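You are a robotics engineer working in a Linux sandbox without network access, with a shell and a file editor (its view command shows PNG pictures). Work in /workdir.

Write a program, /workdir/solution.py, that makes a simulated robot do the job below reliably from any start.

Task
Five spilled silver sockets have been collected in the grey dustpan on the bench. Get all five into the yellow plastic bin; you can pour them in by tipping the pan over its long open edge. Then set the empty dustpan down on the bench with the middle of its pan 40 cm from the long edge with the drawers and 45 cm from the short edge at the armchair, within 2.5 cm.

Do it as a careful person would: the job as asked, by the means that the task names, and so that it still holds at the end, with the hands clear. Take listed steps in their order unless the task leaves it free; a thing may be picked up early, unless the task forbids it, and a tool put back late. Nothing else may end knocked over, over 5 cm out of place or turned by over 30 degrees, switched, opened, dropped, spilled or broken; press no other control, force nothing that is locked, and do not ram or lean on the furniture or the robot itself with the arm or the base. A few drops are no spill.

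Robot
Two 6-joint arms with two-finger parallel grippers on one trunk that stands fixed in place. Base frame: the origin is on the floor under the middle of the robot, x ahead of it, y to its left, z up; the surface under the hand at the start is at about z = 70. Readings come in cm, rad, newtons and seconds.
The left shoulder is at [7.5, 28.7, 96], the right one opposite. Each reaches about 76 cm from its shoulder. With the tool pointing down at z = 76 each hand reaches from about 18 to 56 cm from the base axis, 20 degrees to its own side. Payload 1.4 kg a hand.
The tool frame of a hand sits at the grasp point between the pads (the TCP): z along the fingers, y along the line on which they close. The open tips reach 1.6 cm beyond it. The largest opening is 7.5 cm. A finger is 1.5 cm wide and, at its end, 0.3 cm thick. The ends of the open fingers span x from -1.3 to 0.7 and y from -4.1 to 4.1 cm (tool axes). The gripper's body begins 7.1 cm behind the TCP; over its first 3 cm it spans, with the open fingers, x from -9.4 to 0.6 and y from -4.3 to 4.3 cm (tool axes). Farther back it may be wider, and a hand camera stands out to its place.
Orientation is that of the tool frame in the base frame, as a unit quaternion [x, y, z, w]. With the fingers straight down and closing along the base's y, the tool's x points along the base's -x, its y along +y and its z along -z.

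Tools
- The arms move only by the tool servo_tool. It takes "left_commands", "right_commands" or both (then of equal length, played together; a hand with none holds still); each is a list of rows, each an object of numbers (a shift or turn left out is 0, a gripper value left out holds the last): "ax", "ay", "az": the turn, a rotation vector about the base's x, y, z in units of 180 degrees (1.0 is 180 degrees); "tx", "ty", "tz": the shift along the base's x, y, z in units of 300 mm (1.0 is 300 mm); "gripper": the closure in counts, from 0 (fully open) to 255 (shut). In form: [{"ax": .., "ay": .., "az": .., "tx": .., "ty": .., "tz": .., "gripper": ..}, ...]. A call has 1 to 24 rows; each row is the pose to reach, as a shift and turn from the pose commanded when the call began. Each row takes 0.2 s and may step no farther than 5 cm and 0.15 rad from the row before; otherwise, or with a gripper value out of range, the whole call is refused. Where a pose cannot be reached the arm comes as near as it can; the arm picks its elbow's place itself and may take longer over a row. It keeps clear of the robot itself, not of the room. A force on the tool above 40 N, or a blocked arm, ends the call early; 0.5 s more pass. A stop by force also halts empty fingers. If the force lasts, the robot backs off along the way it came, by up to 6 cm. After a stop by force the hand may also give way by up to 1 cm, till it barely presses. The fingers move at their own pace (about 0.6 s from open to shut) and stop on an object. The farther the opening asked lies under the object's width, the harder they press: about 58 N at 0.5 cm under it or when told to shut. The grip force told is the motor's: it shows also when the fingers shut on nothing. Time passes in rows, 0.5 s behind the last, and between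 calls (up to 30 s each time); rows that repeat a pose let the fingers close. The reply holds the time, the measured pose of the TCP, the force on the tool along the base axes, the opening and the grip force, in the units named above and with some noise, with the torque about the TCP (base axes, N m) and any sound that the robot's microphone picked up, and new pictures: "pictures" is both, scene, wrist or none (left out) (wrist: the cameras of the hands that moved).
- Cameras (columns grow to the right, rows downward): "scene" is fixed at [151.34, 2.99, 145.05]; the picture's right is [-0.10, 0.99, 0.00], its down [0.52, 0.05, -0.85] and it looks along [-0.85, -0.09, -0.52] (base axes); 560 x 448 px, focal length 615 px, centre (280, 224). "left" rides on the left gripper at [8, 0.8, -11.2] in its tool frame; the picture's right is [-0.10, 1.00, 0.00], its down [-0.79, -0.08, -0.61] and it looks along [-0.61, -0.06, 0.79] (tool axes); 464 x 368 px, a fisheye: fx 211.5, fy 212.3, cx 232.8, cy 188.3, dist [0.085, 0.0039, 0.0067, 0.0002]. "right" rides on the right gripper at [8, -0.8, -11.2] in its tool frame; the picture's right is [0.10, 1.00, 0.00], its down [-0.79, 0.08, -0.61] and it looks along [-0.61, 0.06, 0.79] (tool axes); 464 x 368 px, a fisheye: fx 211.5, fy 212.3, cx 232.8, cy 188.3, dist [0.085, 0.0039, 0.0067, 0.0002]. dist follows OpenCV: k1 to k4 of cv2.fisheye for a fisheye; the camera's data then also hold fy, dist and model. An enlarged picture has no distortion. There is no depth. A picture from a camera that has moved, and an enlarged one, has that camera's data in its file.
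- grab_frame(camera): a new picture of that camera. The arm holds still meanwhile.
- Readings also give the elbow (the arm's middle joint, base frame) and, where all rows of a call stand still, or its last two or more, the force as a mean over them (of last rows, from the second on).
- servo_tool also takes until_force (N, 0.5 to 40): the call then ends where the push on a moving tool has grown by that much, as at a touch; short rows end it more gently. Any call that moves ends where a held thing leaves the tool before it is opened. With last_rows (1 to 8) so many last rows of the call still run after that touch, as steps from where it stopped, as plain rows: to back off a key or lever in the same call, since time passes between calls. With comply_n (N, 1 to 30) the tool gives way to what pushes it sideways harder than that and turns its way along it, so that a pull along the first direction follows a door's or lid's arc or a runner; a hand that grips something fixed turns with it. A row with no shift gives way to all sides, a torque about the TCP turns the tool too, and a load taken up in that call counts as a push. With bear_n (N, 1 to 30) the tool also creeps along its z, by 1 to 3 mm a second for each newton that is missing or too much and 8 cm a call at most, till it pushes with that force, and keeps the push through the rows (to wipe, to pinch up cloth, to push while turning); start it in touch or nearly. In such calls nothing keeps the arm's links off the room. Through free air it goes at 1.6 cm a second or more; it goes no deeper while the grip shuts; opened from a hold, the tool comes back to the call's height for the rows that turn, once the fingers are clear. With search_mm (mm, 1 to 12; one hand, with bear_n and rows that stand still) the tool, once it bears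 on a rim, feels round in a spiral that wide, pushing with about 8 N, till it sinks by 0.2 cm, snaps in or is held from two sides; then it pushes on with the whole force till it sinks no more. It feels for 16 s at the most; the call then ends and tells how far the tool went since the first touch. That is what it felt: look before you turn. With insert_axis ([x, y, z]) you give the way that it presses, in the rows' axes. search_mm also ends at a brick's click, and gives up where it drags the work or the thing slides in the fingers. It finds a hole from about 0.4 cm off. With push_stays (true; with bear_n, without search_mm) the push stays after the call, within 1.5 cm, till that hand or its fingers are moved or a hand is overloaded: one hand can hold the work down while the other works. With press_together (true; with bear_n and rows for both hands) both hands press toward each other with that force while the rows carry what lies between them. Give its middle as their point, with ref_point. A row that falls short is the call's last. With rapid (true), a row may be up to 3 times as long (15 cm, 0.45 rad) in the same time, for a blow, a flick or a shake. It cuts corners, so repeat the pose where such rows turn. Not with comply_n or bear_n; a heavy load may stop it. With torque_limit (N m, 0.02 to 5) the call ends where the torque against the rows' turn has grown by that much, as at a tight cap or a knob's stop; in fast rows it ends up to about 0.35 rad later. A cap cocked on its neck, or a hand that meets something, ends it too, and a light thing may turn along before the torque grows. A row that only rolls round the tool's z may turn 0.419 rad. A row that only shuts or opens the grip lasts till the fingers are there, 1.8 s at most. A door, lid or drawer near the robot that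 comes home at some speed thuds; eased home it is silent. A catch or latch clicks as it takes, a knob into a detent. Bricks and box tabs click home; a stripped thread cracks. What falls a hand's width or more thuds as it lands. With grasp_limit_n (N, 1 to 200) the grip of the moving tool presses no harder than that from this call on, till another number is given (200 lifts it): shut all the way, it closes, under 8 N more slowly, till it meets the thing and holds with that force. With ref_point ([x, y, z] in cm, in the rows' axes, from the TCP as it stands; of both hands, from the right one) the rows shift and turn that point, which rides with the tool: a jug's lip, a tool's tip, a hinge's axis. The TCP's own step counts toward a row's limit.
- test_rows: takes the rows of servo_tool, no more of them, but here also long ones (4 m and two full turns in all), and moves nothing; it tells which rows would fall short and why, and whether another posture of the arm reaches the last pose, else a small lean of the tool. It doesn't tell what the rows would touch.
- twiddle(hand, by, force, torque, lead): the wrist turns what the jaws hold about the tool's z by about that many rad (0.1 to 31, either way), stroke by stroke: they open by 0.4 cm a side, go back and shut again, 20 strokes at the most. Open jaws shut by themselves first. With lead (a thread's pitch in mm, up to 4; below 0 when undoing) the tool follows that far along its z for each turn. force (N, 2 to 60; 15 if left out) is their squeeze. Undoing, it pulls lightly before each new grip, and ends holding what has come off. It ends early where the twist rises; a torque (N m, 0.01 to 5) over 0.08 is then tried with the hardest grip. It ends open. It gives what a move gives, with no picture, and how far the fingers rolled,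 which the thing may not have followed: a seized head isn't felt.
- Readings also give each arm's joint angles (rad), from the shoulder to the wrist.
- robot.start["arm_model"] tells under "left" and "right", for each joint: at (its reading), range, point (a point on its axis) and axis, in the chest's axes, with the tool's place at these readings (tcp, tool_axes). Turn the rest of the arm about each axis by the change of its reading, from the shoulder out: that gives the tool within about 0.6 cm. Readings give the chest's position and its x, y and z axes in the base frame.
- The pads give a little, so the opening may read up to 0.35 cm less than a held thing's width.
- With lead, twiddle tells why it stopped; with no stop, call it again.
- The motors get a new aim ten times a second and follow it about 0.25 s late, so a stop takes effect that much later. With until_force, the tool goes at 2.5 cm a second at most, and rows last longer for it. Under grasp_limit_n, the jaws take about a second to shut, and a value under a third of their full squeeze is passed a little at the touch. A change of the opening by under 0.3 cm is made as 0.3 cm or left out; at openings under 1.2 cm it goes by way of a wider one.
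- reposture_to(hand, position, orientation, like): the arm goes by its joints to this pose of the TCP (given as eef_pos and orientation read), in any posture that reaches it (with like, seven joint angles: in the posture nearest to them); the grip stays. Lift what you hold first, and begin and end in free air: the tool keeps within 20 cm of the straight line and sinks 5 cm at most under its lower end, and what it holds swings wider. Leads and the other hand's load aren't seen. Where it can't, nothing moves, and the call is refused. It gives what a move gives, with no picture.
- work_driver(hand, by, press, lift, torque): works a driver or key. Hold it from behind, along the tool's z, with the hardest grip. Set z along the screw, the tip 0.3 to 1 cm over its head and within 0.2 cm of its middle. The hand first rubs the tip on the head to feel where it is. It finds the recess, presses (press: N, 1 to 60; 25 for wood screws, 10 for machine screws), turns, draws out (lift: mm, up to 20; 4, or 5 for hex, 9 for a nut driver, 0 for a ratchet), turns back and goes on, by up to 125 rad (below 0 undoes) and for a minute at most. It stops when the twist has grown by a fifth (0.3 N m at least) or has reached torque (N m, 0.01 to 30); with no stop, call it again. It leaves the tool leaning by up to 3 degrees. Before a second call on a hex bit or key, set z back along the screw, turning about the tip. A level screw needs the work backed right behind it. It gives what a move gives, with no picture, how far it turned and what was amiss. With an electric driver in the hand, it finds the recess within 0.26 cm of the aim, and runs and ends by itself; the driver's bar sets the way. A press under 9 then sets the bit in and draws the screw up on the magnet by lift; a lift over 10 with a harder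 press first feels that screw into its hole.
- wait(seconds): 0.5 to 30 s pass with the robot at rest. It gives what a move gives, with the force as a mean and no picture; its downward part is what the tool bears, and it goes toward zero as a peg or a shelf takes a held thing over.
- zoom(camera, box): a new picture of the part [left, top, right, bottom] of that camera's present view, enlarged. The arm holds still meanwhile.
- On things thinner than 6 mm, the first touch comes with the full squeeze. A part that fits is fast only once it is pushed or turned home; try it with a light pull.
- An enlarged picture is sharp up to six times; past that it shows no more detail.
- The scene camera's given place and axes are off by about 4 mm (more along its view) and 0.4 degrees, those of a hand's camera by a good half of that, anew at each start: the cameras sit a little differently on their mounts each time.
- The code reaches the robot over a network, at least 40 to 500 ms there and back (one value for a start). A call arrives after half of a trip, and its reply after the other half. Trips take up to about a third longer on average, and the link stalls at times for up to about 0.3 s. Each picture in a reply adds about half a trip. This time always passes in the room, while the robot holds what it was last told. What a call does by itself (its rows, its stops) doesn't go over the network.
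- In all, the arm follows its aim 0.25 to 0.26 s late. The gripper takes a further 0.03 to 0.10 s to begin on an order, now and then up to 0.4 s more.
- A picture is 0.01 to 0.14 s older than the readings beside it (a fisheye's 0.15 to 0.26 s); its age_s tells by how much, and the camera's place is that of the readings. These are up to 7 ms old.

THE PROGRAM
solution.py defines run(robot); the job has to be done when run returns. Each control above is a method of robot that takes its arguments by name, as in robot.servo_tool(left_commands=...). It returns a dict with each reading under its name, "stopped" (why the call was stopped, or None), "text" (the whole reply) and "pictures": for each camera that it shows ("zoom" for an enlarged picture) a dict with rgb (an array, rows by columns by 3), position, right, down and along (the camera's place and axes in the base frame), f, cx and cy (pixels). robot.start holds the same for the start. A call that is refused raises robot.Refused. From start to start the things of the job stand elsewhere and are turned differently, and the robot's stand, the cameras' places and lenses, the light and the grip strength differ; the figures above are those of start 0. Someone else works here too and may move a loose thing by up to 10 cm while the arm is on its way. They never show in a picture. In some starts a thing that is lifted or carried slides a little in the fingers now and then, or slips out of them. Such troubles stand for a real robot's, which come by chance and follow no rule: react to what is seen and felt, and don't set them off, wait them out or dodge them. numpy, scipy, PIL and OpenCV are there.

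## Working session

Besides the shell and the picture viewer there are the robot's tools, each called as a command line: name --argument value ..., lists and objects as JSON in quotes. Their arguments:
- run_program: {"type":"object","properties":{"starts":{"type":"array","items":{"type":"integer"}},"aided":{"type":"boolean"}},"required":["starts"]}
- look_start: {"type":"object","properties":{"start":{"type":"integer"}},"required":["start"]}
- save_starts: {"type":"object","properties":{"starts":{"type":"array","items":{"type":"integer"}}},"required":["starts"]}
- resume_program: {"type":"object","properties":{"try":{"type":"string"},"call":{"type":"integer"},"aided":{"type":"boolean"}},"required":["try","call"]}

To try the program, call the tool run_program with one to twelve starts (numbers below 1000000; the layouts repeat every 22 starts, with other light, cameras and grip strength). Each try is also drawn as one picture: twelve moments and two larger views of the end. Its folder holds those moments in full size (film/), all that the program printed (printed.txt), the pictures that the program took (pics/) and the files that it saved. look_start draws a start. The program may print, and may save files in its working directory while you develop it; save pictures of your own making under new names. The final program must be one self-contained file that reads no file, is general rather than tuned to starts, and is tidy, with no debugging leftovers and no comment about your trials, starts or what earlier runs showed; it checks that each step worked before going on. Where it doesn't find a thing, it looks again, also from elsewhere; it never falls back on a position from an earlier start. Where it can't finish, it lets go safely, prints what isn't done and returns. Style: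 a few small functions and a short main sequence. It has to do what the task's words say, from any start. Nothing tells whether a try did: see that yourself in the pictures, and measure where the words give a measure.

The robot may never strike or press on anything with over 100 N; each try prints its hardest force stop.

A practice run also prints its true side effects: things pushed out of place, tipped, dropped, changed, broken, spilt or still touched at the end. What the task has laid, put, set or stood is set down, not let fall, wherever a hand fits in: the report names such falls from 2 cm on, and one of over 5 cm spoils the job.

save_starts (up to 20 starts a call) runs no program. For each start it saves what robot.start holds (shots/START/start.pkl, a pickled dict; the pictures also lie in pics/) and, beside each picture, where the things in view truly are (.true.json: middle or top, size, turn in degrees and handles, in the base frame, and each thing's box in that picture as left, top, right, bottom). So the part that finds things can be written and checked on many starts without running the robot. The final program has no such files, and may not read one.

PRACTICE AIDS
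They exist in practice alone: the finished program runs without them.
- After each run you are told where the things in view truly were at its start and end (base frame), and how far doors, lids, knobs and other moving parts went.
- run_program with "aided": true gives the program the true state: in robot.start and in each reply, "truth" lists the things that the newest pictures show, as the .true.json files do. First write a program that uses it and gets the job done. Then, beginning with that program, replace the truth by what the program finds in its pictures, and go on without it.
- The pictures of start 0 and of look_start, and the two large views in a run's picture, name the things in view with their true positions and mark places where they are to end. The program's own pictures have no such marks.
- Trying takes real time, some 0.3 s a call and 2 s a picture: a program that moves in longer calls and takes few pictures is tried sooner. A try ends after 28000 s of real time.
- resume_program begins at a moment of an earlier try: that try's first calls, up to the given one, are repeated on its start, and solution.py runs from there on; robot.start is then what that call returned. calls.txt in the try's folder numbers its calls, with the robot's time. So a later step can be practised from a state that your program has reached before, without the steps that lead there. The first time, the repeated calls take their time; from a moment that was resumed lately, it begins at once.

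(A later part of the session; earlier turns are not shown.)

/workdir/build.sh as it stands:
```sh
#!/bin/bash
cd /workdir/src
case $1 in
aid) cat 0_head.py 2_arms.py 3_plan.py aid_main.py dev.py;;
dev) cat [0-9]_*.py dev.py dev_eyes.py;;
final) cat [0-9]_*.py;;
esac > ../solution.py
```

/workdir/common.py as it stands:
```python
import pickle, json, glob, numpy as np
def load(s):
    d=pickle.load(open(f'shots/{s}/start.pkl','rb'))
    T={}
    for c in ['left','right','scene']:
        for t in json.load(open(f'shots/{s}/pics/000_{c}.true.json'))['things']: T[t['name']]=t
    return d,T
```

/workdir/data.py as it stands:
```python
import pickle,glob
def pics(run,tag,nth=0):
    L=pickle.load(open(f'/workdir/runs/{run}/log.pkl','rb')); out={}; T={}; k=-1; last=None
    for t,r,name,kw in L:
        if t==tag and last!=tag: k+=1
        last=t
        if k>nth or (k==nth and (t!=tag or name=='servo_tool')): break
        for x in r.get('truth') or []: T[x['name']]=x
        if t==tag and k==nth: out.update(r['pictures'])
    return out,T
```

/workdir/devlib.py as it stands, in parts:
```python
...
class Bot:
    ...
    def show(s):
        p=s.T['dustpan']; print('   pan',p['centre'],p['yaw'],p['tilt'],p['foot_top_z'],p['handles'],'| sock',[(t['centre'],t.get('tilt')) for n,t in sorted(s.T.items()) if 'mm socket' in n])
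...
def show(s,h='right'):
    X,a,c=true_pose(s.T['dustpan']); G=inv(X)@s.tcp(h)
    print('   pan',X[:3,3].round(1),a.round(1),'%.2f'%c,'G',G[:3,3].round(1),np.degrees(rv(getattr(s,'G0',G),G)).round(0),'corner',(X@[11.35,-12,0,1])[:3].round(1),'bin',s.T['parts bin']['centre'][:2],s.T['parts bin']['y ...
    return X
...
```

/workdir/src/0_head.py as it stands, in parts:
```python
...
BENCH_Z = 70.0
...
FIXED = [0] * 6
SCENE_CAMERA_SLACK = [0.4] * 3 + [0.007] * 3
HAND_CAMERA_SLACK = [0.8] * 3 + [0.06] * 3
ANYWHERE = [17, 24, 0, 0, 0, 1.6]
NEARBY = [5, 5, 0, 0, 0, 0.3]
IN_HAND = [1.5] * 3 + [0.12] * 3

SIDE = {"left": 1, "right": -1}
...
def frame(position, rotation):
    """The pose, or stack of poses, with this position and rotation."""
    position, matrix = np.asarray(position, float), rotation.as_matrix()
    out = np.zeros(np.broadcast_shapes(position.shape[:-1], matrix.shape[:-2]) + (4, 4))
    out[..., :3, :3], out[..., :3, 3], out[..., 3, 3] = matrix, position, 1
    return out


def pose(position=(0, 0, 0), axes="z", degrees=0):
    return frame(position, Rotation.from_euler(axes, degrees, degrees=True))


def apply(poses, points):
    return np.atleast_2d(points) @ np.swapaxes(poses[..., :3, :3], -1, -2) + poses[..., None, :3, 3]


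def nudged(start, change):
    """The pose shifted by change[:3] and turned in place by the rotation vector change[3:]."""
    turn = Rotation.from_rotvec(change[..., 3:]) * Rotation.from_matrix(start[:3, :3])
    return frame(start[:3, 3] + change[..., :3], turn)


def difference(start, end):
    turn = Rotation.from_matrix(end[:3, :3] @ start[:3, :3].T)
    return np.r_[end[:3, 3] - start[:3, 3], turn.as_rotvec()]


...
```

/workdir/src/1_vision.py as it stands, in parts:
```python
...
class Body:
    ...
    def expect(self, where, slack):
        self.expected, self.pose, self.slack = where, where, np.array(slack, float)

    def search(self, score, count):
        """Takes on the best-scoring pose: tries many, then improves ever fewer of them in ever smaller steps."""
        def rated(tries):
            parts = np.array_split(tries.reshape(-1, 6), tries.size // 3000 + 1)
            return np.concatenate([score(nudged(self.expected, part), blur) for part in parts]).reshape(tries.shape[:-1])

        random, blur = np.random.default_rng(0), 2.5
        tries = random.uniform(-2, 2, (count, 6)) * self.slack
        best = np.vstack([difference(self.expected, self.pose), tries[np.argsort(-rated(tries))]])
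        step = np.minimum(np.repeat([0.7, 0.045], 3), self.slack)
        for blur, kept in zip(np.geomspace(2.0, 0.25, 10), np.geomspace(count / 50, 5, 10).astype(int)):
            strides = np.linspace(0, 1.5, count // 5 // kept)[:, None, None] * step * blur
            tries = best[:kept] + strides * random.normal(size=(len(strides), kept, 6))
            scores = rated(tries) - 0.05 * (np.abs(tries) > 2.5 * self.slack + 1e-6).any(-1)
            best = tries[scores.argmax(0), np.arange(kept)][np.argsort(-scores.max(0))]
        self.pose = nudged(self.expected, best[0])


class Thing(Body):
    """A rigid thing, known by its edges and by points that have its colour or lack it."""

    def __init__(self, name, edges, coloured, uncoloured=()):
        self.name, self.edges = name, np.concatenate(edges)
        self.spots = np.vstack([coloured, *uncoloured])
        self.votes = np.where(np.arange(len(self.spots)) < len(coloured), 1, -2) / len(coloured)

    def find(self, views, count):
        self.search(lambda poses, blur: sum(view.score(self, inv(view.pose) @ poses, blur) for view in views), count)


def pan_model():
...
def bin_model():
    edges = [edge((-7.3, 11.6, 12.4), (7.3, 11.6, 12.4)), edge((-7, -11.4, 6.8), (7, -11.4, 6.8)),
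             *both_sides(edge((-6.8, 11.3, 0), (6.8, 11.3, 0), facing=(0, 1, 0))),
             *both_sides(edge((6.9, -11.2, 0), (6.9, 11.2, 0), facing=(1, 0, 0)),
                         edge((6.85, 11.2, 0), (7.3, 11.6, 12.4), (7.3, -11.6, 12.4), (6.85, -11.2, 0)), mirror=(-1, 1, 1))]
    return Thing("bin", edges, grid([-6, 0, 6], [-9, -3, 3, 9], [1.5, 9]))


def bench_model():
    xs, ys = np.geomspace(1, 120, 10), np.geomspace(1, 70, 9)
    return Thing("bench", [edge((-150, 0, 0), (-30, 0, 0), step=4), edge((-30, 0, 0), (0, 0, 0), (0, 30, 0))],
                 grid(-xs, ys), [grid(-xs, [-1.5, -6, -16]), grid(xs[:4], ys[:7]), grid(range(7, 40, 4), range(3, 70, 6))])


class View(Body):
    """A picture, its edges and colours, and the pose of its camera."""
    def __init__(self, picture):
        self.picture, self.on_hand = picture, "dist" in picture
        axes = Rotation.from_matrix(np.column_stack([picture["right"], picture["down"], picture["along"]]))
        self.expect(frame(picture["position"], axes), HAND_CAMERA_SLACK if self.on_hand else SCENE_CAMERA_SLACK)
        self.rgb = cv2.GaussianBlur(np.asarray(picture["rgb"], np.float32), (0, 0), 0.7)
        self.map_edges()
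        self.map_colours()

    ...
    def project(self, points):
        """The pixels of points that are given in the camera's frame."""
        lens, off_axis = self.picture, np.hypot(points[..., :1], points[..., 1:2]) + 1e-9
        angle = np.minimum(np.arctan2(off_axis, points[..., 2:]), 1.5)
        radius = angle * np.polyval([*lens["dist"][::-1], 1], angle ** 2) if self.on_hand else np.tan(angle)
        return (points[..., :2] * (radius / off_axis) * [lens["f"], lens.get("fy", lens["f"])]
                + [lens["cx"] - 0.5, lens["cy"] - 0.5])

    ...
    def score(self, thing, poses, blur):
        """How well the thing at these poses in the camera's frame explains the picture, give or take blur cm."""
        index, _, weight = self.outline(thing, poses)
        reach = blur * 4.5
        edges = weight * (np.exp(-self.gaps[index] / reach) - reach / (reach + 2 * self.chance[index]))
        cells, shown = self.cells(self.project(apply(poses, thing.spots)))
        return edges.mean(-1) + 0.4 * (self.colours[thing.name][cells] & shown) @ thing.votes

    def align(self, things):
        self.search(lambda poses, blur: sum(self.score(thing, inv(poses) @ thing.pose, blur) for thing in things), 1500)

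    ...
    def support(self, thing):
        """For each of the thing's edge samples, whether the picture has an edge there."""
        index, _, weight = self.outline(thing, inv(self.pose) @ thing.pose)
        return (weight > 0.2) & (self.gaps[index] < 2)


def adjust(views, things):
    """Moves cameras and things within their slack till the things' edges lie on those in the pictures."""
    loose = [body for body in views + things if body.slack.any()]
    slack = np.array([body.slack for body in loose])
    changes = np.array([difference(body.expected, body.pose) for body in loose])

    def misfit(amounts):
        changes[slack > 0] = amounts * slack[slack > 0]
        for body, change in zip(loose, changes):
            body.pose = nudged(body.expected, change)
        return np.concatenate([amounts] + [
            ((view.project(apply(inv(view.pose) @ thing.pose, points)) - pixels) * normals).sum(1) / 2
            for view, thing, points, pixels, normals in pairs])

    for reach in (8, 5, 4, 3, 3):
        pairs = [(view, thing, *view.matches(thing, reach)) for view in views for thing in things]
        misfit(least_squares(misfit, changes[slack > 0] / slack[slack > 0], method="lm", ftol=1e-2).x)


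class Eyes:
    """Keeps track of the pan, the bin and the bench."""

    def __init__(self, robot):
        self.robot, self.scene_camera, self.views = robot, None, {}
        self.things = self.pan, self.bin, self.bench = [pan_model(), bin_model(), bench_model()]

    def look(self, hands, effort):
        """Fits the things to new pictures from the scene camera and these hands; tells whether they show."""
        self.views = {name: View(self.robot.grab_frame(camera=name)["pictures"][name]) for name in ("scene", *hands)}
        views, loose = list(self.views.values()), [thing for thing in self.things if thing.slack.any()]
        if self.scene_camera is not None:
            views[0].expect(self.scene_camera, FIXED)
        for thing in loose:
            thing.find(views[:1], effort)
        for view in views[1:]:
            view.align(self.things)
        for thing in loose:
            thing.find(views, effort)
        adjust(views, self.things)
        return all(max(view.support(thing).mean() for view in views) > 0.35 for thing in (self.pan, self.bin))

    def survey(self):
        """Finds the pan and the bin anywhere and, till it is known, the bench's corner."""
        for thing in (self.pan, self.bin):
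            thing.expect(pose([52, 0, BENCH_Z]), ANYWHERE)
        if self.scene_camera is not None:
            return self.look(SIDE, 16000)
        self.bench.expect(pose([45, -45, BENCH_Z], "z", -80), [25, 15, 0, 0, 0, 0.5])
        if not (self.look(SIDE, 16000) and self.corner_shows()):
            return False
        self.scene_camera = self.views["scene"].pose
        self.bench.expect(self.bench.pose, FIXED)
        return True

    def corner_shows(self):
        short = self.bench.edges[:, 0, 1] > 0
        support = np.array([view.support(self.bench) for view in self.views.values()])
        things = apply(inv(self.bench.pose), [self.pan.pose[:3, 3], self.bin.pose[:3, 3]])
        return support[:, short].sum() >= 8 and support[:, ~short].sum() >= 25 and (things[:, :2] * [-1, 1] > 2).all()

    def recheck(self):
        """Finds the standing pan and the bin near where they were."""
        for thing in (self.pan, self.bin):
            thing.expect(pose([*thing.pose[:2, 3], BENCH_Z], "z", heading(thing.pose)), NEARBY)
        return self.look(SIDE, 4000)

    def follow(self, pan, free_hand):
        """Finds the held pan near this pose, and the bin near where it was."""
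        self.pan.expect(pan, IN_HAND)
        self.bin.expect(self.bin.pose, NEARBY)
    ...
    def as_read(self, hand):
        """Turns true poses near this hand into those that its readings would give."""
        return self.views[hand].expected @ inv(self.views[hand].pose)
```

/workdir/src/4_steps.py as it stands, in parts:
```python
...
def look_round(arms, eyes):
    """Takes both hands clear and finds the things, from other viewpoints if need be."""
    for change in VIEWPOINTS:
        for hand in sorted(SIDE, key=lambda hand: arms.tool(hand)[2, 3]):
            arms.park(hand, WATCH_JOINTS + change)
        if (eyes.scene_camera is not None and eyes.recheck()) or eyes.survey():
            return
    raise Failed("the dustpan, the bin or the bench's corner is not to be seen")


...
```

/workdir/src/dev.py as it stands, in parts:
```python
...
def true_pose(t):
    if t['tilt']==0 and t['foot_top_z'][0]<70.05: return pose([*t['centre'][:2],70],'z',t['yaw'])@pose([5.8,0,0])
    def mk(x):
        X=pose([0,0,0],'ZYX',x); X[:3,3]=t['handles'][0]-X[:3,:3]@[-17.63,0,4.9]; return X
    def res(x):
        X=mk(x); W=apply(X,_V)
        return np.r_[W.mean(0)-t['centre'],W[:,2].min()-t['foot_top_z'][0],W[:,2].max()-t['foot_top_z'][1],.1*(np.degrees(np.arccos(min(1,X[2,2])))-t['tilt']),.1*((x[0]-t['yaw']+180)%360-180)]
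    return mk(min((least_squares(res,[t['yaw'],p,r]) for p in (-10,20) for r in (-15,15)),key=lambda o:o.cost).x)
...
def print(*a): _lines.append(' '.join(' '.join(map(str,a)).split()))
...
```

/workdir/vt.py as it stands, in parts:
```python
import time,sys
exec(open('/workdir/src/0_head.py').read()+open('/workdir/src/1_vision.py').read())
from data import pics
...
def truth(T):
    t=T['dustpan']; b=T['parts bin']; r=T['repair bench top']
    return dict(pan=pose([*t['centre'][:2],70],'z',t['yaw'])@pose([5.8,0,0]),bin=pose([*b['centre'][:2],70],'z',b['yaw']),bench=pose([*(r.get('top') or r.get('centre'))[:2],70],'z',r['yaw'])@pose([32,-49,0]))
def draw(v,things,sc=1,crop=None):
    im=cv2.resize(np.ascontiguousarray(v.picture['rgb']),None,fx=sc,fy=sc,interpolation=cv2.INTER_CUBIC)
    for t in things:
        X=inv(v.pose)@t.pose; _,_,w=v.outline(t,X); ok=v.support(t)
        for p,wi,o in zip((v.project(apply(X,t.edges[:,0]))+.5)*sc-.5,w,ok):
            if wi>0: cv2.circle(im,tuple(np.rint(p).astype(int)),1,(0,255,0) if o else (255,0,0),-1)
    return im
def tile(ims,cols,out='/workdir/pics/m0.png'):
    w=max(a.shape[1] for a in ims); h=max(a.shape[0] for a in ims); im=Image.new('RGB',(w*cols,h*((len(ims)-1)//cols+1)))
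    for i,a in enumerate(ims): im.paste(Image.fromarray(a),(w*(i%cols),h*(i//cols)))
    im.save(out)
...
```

run_program --starts '[6,11,41]' --aided true

```text
start 6: the program ran to its end; ended at 130 s after 64 calls; force stops 0; side effects: none; picture: runs/012_start6/film.png
truly, at the start (base frame, cm): 19 mm socket middle [39.6, 7.1, 71.8], turned -45.0 degrees; parts bin middle [59.8, -20.8, 76.2], turned -140.0 degrees; 17 mm socket middle [45.2, 7.1, 71.8], turned -45.0 degrees; 13 mm socket middle [39.6, 12.7, 71.7], turned -45.0 degrees; 10 mm socket middle [39.6, 1.4, 71.8], turned -45.0 degrees; 8 mm socket middle [33.9, 7.1, 71.7], turned -45.0 degrees; dustpan middle [36.9, 9.7, 73.2], turned -45.0 degrees; repair bench top top [79.2, 11.3, 70.0], turned -45.0 degrees; lever paddle middle [18.5, 32.6, 70.7], turned -45.0 degrees; tool drawer middle [17.9, 26.9, 59.1], slid to 0.0 (shut 0.0, open 33.0)
truly, at the end (base frame, cm): 19 mm socket middle [68.2, -23.8, 71.5], turned -34.0 degrees; parts bin middle [59.9, -20.8, 76.2], turned -140.0 degrees; 8 mm socket middle [64.4, -22.2, 71.2], turned -41.0 degrees; dustpan middle [59.5, 17.4, 73.2], turned -40.0 degrees; repair bench top top [79.2, 11.3, 70.0], turned -45.0 degrees; worn castor middle [54.1, 36.6, 122.9], turned -45.0 degrees; worn castor wheel middle [54.3, 36.4, 124.5], turned to -0.0 degrees (shut 0.0, open 360.0); lever paddle middle [18.5, 32.6, 70.7], turned -45.0 degrees
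truly, parts that move: tool drawer slides from 0 (shut) to 330 (open) mm: 0 at the start, 0 to 0 on the way, 0 at the end; worn castor wheel turns from 0 (shut) to 360 (open) degrees: -0 at the start, -0 to -0 on the way, -0 at the end; parts drawer slides from 0 (shut) to 330 (open) mm: 0 at the start, 0 to 0 on the way, 0 at the end; third castor wheel turns from 0 (shut) to 360 (open) degrees: -0 at the start, -0 to -0 on the way, -0 at the end

start 11: the program ran to its end; ended at 157 s after 96 calls; force stops 0; side effects: none; picture: runs/012_start11/film.png
truly, at the start (base frame, cm): 19 mm socket middle [46.7, 7.1, 71.8], turned -45.0 degrees; parts bin middle [60.6, -13.4, 76.2], turned -40.0 degrees; 17 mm socket middle [52.3, 7.1, 71.8], turned -45.0 degrees; 13 mm socket middle [46.7, 12.7, 71.7], turned -45.0 degrees; 10 mm socket middle [46.7, 1.4, 71.8], turned -45.0 degrees; 8 mm socket middle [41.0, 7.1, 71.7], turned -45.0 degrees; dustpan middle [44.0, 9.7, 73.2], turned -45.0 degrees; repair bench top top [86.3, 11.3, 70.0], turned -45.0 degrees; lever paddle middle [25.6, 32.6, 70.7], turned -45.0 degrees; steel parts dish middle [10.6, 31.8, 72.1], turned -45.0 degrees; tool drawer middle [25.0, 26.9, 59.1], slid to 0.0 (shut 0.0, open 33.0)
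truly, at the end (base frame, cm): 19 mm socket middle [61.1, -14.5, 71.5], turned 17.0 degrees; parts bin middle [60.7, -13.4, 76.2], turned -40.0 degrees; 17 mm socket middle [60.6, -18.0, 71.4], turned -27.0 degrees; 13 mm socket middle [64.9, -17.8, 71.4], turned 135.0 degrees; 10 mm socket middle [64.8, -12.8, 71.2], turned -11.0 degrees; 8 mm socket middle [66.5, -14.9, 71.2], turned -123.0 degrees; dustpan middle [64.9, 17.5, 73.2], turned -30.0 degrees; repair bench top top [86.3, 11.3, 70.0], turned -45.0 degrees; castor middle [32.0, 51.8, 122.9], turned -45.0 degrees; third castor wheel middle [32.2, 51.6, 124.5], turned to -0.0 degrees (shut 0.0, open 360.0); lever paddle middle [25.6, 32.6, 70.7], turned -45.0 degrees; steel parts dish middle [10.6, 31.8, 72.1], turned -45.0 degrees; worn castor middle [61.2, 36.6, 122.9], turned -45.0 degrees; worn castor wheel middle [61.4, 36.4, 124.5], turned to -0.0 degrees (shut 0.0, open 360.0)
truly, parts that move: tool drawer slides from 0 (shut) to 330 (open) mm: 0 at the start, 0 to 0 on the way, 0 at the end; third castor wheel turns from 0 (shut) to 360 (open) degrees: -0 at the start, -0 to -0 on the way, -0 at the end; worn castor wheel turns from 0 (shut) to 360 (open) degrees: -0 at the start, -0 to -0 on the way, -0 at the end; parts drawer slides from 0 (shut) to 330 (open) mm: 0 at the start, 0 to 0 on the way, 0 at the end; gas lift socket turns from 0 (shut) to 12 (open) degrees: -0 at the start, -0 to -0 on the way, -0 at the end

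start 41: the program ran to its end; ended at 123 s after 63 calls; force stops 0; side effects: none; picture: runs/012_start41/film.png
truly, at the start (base frame, cm): 19 mm socket middle [48.0, 17.0, 71.8], turned -90.0 degrees; parts bin middle [42.0, -10.6, 76.2], turned 62.0 degrees; 17 mm socket middle [52.0, 13.0, 71.8], turned -90.0 degrees; 13 mm socket middle [52.0, 21.0, 71.7], turned -90.0 degrees; 10 mm socket middle [44.0, 13.0, 71.8], turned -90.0 degrees; 8 mm socket middle [44.0, 21.0, 71.7], turned -90.0 degrees; dustpan middle [48.0, 20.8, 73.2], turned -90.0 degrees; repair bench top top [79.0, -8.0, 70.0], turned -90.0 degrees; lever paddle middle [51.2, 50.0, 70.7], turned -90.0 degrees
truly, at the end (base frame, cm): 19 mm socket middle [44.5, -11.5, 71.5], turned -143.0 degrees; parts bin middle [42.0, -10.7, 76.2], turned 62.0 degrees; 17 mm socket middle [40.9, -15.9, 71.4], turned -147.0 degrees; 13 mm socket middle [44.6, -18.0, 71.3], turned -19.0 degrees; 10 mm socket middle [41.8, -11.0, 71.3], turned -7.0 degrees; 8 mm socket middle [47.5, -18.7, 71.2], turned 47.0 degrees; dustpan middle [70.0, 10.8, 73.2], turned -90.0 degrees; repair bench top top [79.0, -8.0, 70.0], turned -90.0 degrees; spray bottle trigger middle [59.4, -36.6, 92.5], turned to -0.0 degrees (shut 0.0, open 20.0)
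truly, parts that move: spray bottle trigger turns from 0 (shut) to 20 (open) degrees: -0 at the start, -0 to -0 on the way, -0 at the end; tool drawer slides from 0 (shut) to 330 (open) mm: 0 at the start, 0 to 0 on the way, 0 at the end; parts drawer slides from 0 (shut) to 330 (open) mm: 0 at the start, 0 to 0 on the way, 0 at the end
```

```bash
cd /workdir
cat runs/012_start11/log.txt | cut -c1-190
```

```text
#1 right 10 t 2.6 [ 20.6 -26.2 110.3] F [-1 1 1] open 7.49
#2 left 7 t 4.6 [ 20.7 26.3 110.2] F [ 0 -4 4] open 7.49
watch ok pan [47.2 5.8 70. ][-44.8 0. 0. ] bin [ 59.8 -13.1] -40 [[79, 87, 73], [79, 62, 70]] ERR [-0.9 0.2 0. 0. 0. 0.2] [-0.8 0.3] goal [69.2 15.2] corner True
#6 right 14 t 23.1 [35. 7.5 92.4] F [-2 -4 -1] open 4.51
#7 right 6 t 24.8 [35.3 8.4 84.1] F [-1 0 2] open 4.51
L1 ok pan [47.2 5.9 70. ][-44.5 0. 0. ] bin [ 59.8 -13.2] -40 [[72, 65, 68], [78, 29, 27]] ERR [-0.9 0.3 0. 0. 0. 0.5] [-0.8 0.2]
toolerr [-0.9 -0.5 0.3 0.6 -0.9 0.2]
#11 right 2 t 29.1 [35.6 8.3 82.5] F [-3 -3 0] open 4.51
L2 ok pan [47.2 5.9 70. ][-44.9 0. 0. ] bin [ 59.8 -13.1] -40 [[73, 63, 67], [76, 27, 24]] ERR [-0.9 0.3 0. 0. 0. 0.1] [-0.8 0.3]
toolerr [-1.3 -0.5 0.4 0.8 -0.8 -0.5]
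#15 right 7 t 34.3 [36.6 8.9 77.2] F [0 1 2] open 4.51
#16 right 6 t 36.1 [36.3 8.6 72.1] F [0 1 3] open 4.51
#17 right 3 t 37.6 [36.3 8.5 72. ] F [0 0 3] open 0.26
#18 right 8 t 39.8 [34.6 7.2 72.1] F [ 2 3 -5] open 0.26
L3 ok pan [45.8 5.3 70.8][-43.8 -6.2 0.4] bin [ 59.8 -13.1] -40 [[85, 54], [80, 35]] ERR [-0.6 0.5 -0.4 -0.1 0.3 -0.8] [-0.8 0.3]
#21 right 7 t 44.0 [35.3 7. 76. ] F [ 2 3 -6] open 0.26
L4 ok pan [46.4 5.2 75.7][-43.1 -7.9 5.2] bin [ 59.8 -13.1] -40 [[86, 52], [78, 33]] ERR [-0.7 0.5 -0.3 0.3 0.8 -0.1] [-0.8 0.3]
#24 right 16 t 49.8 [36.5 8.2 89.2] F [ 1 0 -6] open 0.26
L5 ok pan [47.4 5.3 90.2][-44.5 -9.9 7.1] bin [ 59.8 -13.1] -40 [[86, 52], [79, 20]] ERR [-0.7 -0.4 0.5 -0.6 0.3 -0.2] [-0.8 0.3]
#27 right 12 t 54.9 [42. 2. 89.1] F [ 1 2 -6] open 0.26
L6 ok pan [53.2 3.1 89. ][-28.8 -5.8 8. ] bin [ 59.8 -13.1] -40 [[85, 55], [72, 29]] ERR [-0.7 0.2 -0.1 0.5 0.5 -0.5] [-0.8 0.3]
#30 right 13 t 60.1 [42.8 0.5 89.5] F [-1 0 -1] open 0.26
L7 ok pan [53.8 2.3 91.1][-26.6 -2.8 28.3] bin [ 59.7 -13.1] -39 [[80, 51], [67, 29]] ERR [-0.7 0.2 -0.3 -0.2 0.3 -0.7] [-0.9 0.3]
#33 right 9 t 64.8 [42.9 -0.6 90.4] F [ 0 2 -6] open 0.26
L8 ok pan [53.8 0.7 89.9][-28.9 8.4 27.1] bin [ 59.8 -13.1] -40 [[67, 39], [66, 42]] ERR [-0.9 -0.1 0.3 -1.7 -1.6 -2.2] [-0.8 0.3]
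#36 right 9 t 69.3 [45.4 -1.1 96.1] F [-3 0 -4] open 0.26 heard: thud, thud
L9 ok pan [56.4 2. 92.8][-26.1 20.4 30.3] bin [ 59.8 -13.1] -40 [[74, 33], [66, 21]] ERR [-0.4 1. -0.8 -1.7 -1.4 -1.8] [-0.8 0.3]
#39 right 7 t 73.4 [ 47.1 -3.6 100.1] F [-4 0 -3] open 0.26 heard: thud, thud
L10 NOTSEEN pan [56.5 -2.7 97.5][-40.2 22. 23.5] bin [ 59.8 -13.1] -40 [[36, 30], [67, 58]] ERR [ -1.8 -1.6 1.1 -10.4 -3.1 -13.6] [-0.9 0.3]
L11 NOTSEEN pan [56.5 -3.1 97.5][-40.4 21.5 23.9] bin [ 59.8 -13.1] -40 [[36, 29], [67, 60]] ERR [ -1.8 -1.9 1.2 -10.3 -3.9 -14.2] [-0.9 0.3]
#44 right 9 t 80.0 [ 49.6 -4.9 101.8] F [-7 -1 -3] open 0.26
L12 ok pan [59.2 -1.6 95.5][-24.2 42.5 29.5] bin [ 59.9 -13.1] -40 [[71, 44], [63, 61]] ERR [-0.6 0.5 -0.4 -0.4 0.4 -0.2] [-0.8 0.3]
#47 right 14 t 85.4 [41.8 0.5 92.6] F [-2 -2 -3] open 0.26
L13 ok pan [53. 2.1 90.5][-25. -0.3 -0.7] bin [ 59.8 -13.2] -40 [[79, 44], [71, 35]] ERR [-0.5 0.3 -0.1 0.1 -0.4 0.3] [-0.9 0.2]
#50 right 7 t 90.0 [36. 7.3 88.8] F [ 0 -2 -1] open 0.26
L14 ok pan [47.2 6.2 86.9][-38.5 -0.3 0.9] bin [ 59.8 -13.1] -40 [[84, 49], [79, 16]] ERR [-0.5 0.4 -0.1 1.7 -1.2 -0.2] [-0.9 0.3]
#53 right 9 t 94.7 [36.1 7.1 76.5] F [0 0 0] open 0.26
L15 ok pan [47. 6.1 74.2][-39.6 0.7 -0.2] bin [ 59.8 -13.1] -40 [[81, 57], [76, 25]] ERR [-0.8 0.3 -0.3 0.5 1. -0.2] [-0.9 0.3]
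#56 right 6 t 98.6 [36.1 6.9 72.9] F [-1 0 -1] open 0.26
L16 ok pan [47.2 6.6 69.8][-40. 0.2 1. ] bin [ 59.8 -13.1] -40 [[85, 32], [81, 22]] ERR [-0.5 1.3 -1.2 1.5 -0.1 0.2] [-0.9 0.3]
#59 right 5 t 102.3 [35.6 6.3 72.4] F [ 2 2 -1] open 0.26
#60 right 3 t 103.9 [35.8 6.3 72.5] F [-1 0 0] open 4.46
#61 right 11 t 106.6 [35.9 6.4 89.2] F [ 0 2 -2] open 4.46
#62 right 13 t 109.8 [ 21. -25.7 110. ] F [ 1 -1 -2] open 7.46
L17 ok pan [46.4 5. 70. ][-39.6 0. 0. ] bin [ 59.8 -13.1] -40 [[79, 88, 74], [79, 58, 71]] ERR [-0.9 0.2 0. 0. 0. 0.4] [-0.9 0.3]
#66 left 13 t 116.6 [34.5 15.1 94.7] F [-1 0 1] open 6.41
#67 left 6 t 118.3 [34.5 14.8 85.2] F [ 0 -1 2] open 6.41
L18 ok pan [46.4 5. 70. ][-39.6 0. 0. ] bin [ 59.8 -13.1] -40 [[77, 71, 71], [79, 45, 69]] ERR [-0.9 0.2 0. 0. 0. 0.4] [-0.9 0.3]
toolerr [-0.7 0.8 -0.6 2. 2.2 1.4]
#71 left 2 t 122.6 [34.9 14.1 85.3] F [ 2 -2 0] open 6.41
L19 ok pan [46.4 5.1 70. ][-39.7 0. 0. ] bin [ 59.9 -13.1] -40 [[78, 71, 73], [78, 46, 70]] ERR [-0.8 0.3 0. 0. 0. 0.3] [-0.8 0.3]
toolerr [-0.7 1. -0.5 2.1 2.5 1.3]
#75 left 7 t 127.7 [35.7 13.5 80. ] F [0 0 2] open 6.41
#76 left 6 t 129.5 [35.7 13.6 74.8] F [0 0 2] open 6.41
#77 left 3 t 131.0 [35.7 13.6 74.8] F [ 0 -1 2] open 2.16
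#78 left 4 t 132.4 [33.9 14.5 76.7] F [ 1 0 -5] open 2.16
L20 ok pan [44.2 6.2 70.8][-39.5 4.9 -1.3] bin [ 59.8 -13.1] -40 [[89, 77], [79, 70]] ERR [-0.8 0.3 -0.1 -0.7 1.6 0.5] [-0.9 0.3]
#81 left 10 t 137.2 [45.1 24. 78.6] F [-5 0 -1] open 2.16
L21 ok pan [57.3 17.2 73.8][-28.7 -1.3 -0.5] bin [ 59.8 -13.1] -40 [[82, 75], [80, 71]] ERR [-0.6 0.5 -0.3 0.2 -0.1 0.3] [-0.9 0.3]
#84 left 9 t 141.8 [57. 22.3 78.3] F [-8 2 -1] open 2.16
L22 ok pan [68.8 15.5 72.9][-29.2 0.2 -1. ] bin [ 59.8 -13.2] -40 [[73, 44], [78, 67]] ERR [-0.9 0.3 -0.5 -0. 0.2 -0.2] [-0.9 0.2]
#87 left 4 t 145.3 [57.2 21.9 76.4] F [-5 0 -1] open 2.16
L23 ok pan [68.8 14.9 71.2][-30.1 1.7 -0.4] bin [ 59.8 -13.1] -40 [[62, 41], [79, 68]] ERR [-0.9 0.1 -0.2 -0. 1.3 -0.2] [-0.9 0.3]
#90 left 7 t 149.5 [57.3 22. 74.8] F [6 0 2] open 2.16
#91 left 3 t 150.9 [57.7 22. 74.9] F [ 2 -1 1] open 6.36
#92 left 10 t 153.5 [57.5 22. 88.6] F [ 0 0 -1] open 6.36
#93 left 14 t 156.9 [ 20.6 25.8 110.2] F [0 1 2] open 7.46
L24 ok pan [69. 14.7 70. ][-29.9 0. 0. ] bin [ 59.8 -13.2] -40 [[59, 86, 42], [78, 58, 67]] ERR [-0.9 0.1 0. 0. 0. 0.1] [-0.9 0.2]
```

```bash
cd /workdir && cat >> vt.py <<'E'
import pickle,glob,os
_s=open('/workdir/src/dev.py').read(); exec(_s[_s.index('_V='):_s.index('_lines=')])
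def looks(run):
    """yields tag, pictures, truth, fit"""
    L=pickle.load(open(f'/workdir/runs/{run}/log.pkl','rb')); T={}; P={}
    for tag,r,name,kw in L:
        for x in r.get('truth') or []: T[x['name']]=x
        if name=='grab_frame': P.update(r['pictures'])
        if name=='fit': yield tag,P,dict(T),r; P={}
def restore(P,fit):
    th=[pan_model(),bin_model(),bench_model()]
    for t in th: t.expect(fit['things'][t.name],FIXED)
    V={c:View(P[c]) for c in fit['cams']}
    for c,v in V.items(): v.pose=fit['cams'][c]
    return V,th
def get(run,tag): 
    t,P,T,fit=next(x for x in looks(run) if x[0]==tag); return (*restore(P,fit),T)
def crop(v,th,X,sc=2,w=440,h=360):
    im=draw(v,th,sc); c=(v.project(apply(inv(v.pose),X))[0]*sc).astype(int).clip(0,im.shape[1::-1]); im=np.pad(im,((h,h),(w,w),(0,0))); return im[c[1]+h//2:c[1]+h//2+h,c[0]+w//2:c[0]+w//2+w]
E
python - <<'E'
exec(open('vt.py').read())
ims=[]
for tag in ('L8','L9','L10','L16'):
    V,th,T=get('012_start11',tag); X=pose([-.8,.3,0])@true_pose(T['dustpan'])
    for v in V.values(): ims.append(crop(v,th[:1],X[:3,3],2,360,360))
    s0=[round(float(v.score(th[0],inv(v.pose)@th[0].pose,.25)),2) for v in V.values()]
    th[0].expect(X,IN_HAND)
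    for v in V.values(): v.expect(v.pose,FIXED)
    adjust(list(V.values()),th[:1]); print(tag,s0,[round(float(v.score(th[0],inv(v.pose)@th[0].pose,.25)),2) for v in V.values()],[v.support(th[0]).sum() for v in V.values()],difference(View(V['left'].picture).expected,V['left'].pose)*[1,1,1,57,57,57])
tile(ims[::2]+ims[1::2],4)
E
```

```text
L8 [0.65, 0.42] [0.63, 0.45] [np.int64(65), np.int64(41)] [ 0.22 -0.23 -0.29  0.58  3.04  1.52]
L9 [0.68, 0.3] [0.67, 0.22] [np.int64(73), np.int64(25)] [ 0.1   0.01 -0.31  1.84  4.25  1.22]
L10 [0.44, 0.23] [0.63, 0.14] [np.int64(68), np.int64(38)] [ 0.38 -0.26 -0.15  0.39  3.41  1.83]
L16 [0.74, 0.34] [0.69, 0.33] [np.int64(82), np.int64(32)] [-0.35  0.    0.29  2.23  3.14  0.77]
```

View /workdir/pics/m0.png

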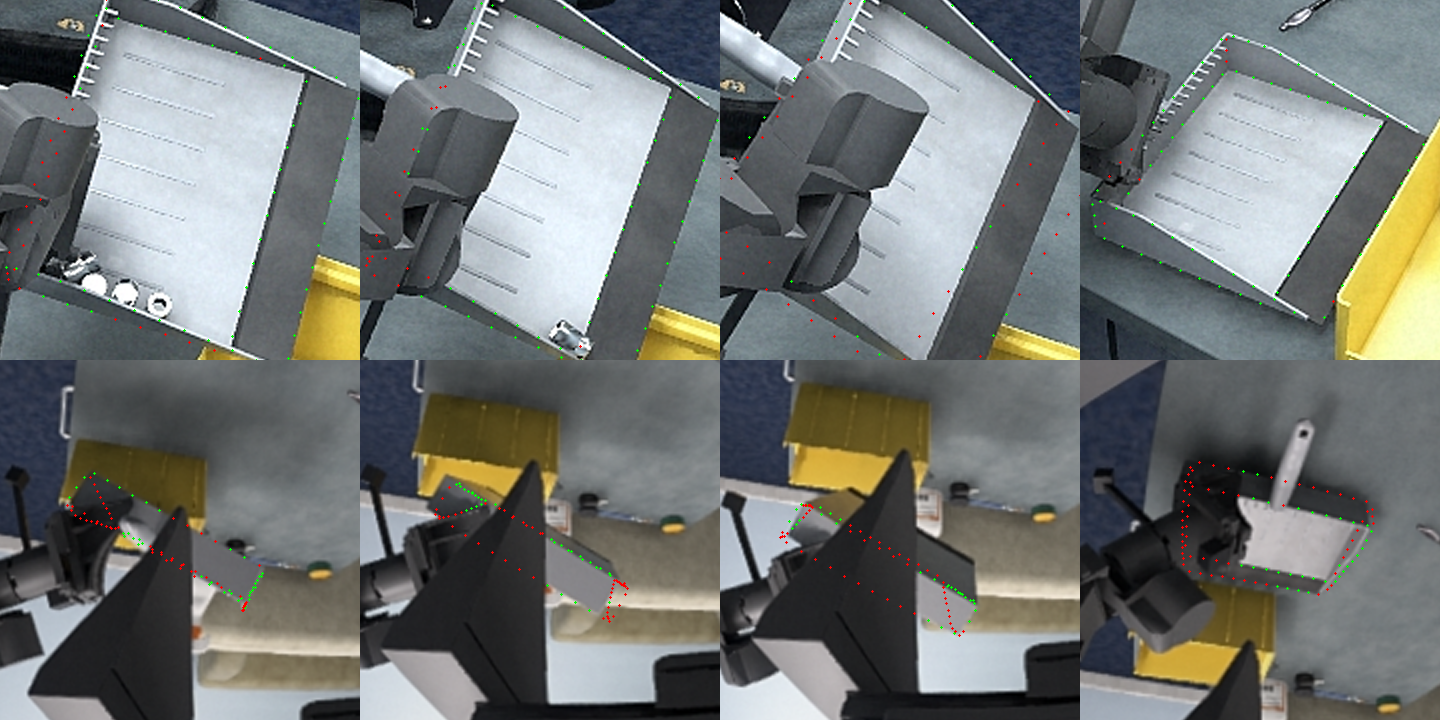

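```bash
cd /workdir && python - <<'E'
s=open('src/1_vision.py').read()
a=s.index("    def search("); b=s.index("class Thing")
s=s[:a]+'''    def search(self, score, count):
        """Takes on the best-scoring pose: tries many, then improves ever fewer of them in ever smaller steps."""
        def rated(changes, blur):
            parts = np.array_split(changes.reshape(-1, 6), changes.size // 3000 + 1)
            scores = np.concatenate([score(nudged(self.expected, part), blur) for part in parts])
            return scores.reshape(changes.shape[:-1]) - 0.004 * ((changes / (self.slack + 1e-4)) ** 2).sum(-1)

        random, start = np.random.default_rng(0), difference(self.expected, self.pose)
        tries = random.uniform(-2, 2, (count, 6)) * self.slack
        best = tries[np.argsort(-rated(tries, 2.5))]
        step = np.minimum(np.repeat([0.7, 0.045], 3), self.slack)
        for blur, kept in zip(np.geomspace(2.0, 0.25, 10), np.geomspace(count / 50, 5, 10).astype(int)):
            strides = np.linspace(0, 1.5, count // 5 // kept)[:, None, None] * step * blur
            tries = np.vstack([start, best])[:kept] + strides * random.normal(size=(len(strides), kept, 6))
            scores = rated(tries, blur)
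            best = tries[scores.argmax(0), np.arange(kept)][np.argsort(-scores.max(0))]
        self.pose = nudged(self.expected, best[0])


'''+s[b:]
a=s.index("class Eyes"); b=s.index("    def corner_shows")
s=s[:a]+'''class Eyes:
    """Keeps track of the pan, the bin and the bench."""

    def __init__(self, robot):
        self.robot, self.views, self.trusted = robot, {}, {}
        self.things = self.pan, self.bin, self.bench = [pan_model(), bin_model(), bench_model()]

    def view(self, camera):
        """A new picture; a camera that has not moved since the last good look keeps its correction."""
        view, last = View(self.robot.grab_frame(camera=camera)["pictures"][camera]), self.trusted.get(camera)
        if last and (np.abs(difference(last.stated, view.stated)) < np.repeat([0.3, 0.01], 3)).all():
            view.expect(view.stated @ inv(last.stated) @ last.pose, FIXED)
        return view

    def look(self, hands, effort):
        """Fits the things to new pictures from the scene camera and these hands; tells whether they show."""
        self.views = {camera: self.view(camera) for camera in ("scene", *hands)}
        views, loose = list(self.views.values()), [thing for thing in self.things if thing.slack.any()]
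        moved = [view for view in views[1:] if view.slack.any()]
        if moved:
            for thing in loose:
                thing.find([view for view in views if view not in moved], effort)
            for view in moved:
                view.align(self.things)
        for thing in loose:
            thing.find(views, effort)
        adjust(views, self.things)
        shown = all(max(view.support(thing).mean() for view in views) > 0.4 for thing in (self.pan, self.bin))
        if not (shown and (self.bench not in loose or self.corner_shows())):
            return False
        self.trusted.update(self.views)
        self.bench.expect(self.bench.pose, FIXED)
        return True

    def survey(self):
        """Finds the pan and the bin anywhere and, till it is known, the bench's corner."""
        for thing in (self.pan, self.bin):
            thing.expect(pose([52, 0, BENCH_Z]), ANYWHERE)
        if not self.trusted:
            self.bench.expect(pose([45, -45, BENCH_Z], "z", -80), [25, 15, 0, 0, 0, 0.5])
        return self.look(SIDE, 16000)

'''+s[b:]
s=s.replace('''        self.expect(frame(picture["position"], axes), HAND_CAMERA_SLACK if self.on_hand else SCENE_CAMERA_SLACK)
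''','''        self.stated = frame(picture["position"], axes)
        self.expect(self.stated, HAND_CAMERA_SLACK if self.on_hand else SCENE_CAMERA_SLACK)
''')
s=s.replace("return self.views[hand].expected @ inv","return self.views[hand].stated @ inv")
open('src/1_vision.py','w').write(s)
s=open('src/4_steps.py').read()
s=s.replace("eyes.scene_camera is not None and","eyes.trusted and")
open('src/4_steps.py','w').write(s)
s=open('src/0_head.py').read()
s=s.replace("IN_HAND = [1.5] * 3 + [0.12] * 3","IN_HAND = [1.2] * 3 + [0.09] * 3")
open('src/0_head.py','w').write(s)
E
cat > summ.py <<'E'
import sys,glob,re,pickle,numpy as np
np.set_printoptions(precision=1,suppress=True,linewidth=200)
for run in sorted(r for p in sys.argv[1:] for r in glob.glob(f'/workdir/runs/{p}*')):
    try: t=open(run+'/log.txt').read()
    except FileNotFoundError: print(run,'no log'); continue
    E=np.array([[float(x) for x in m.split()] for m in re.findall(r'ok pan.*ERR \[([^\]]*)\]',t)]).reshape(-1,6)
    if len(E): E=E-E[0]; e=f'maxerr {np.linalg.norm(E[:,:3],axis=1).max():.1f}cm {np.linalg.norm(E[:,3:],axis=1).max():.0f}deg'
    else: e=''
    L=pickle.load(open(run+'/log.pkl','rb')); T={}
    for tag,r,n,k in L:
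        for x in r.get('truth') or []: T[x['name']]=x
    if T:
        rot=lambda a:np.array([[np.cos(a),-np.sin(a)],[np.sin(a),np.cos(a)]]); d=T['dustpan']; b=T['parts bin']; r=T['repair bench top']
        mid=d['centre'][:2]+rot(np.radians(d['yaw']))@[5.8,0]; R=rot(np.radians(r['yaw'])); e+=f" goalerr {R.T@(mid-(r.get('top') or r['centre'])[:2])-[-13,-9]}"
    print(run.split('/')[-1],e,'grasps',t.count('toolerr')//2,'thuds',t.count('thud'),'notseen',t.count('NOTSEEN'),'reach',t.count('out of reach'),'tool',*[' '.join(m.split()) for m in re.findall(r'toolerr (.*)',t)[1:2]])
    for l in t.split('\n'):
        if l and not re.match(r'#|L\d|watch|toolerr| ',l): print('    ',l[:160])
E
./build.sh dev
```

```text
(no output)
```

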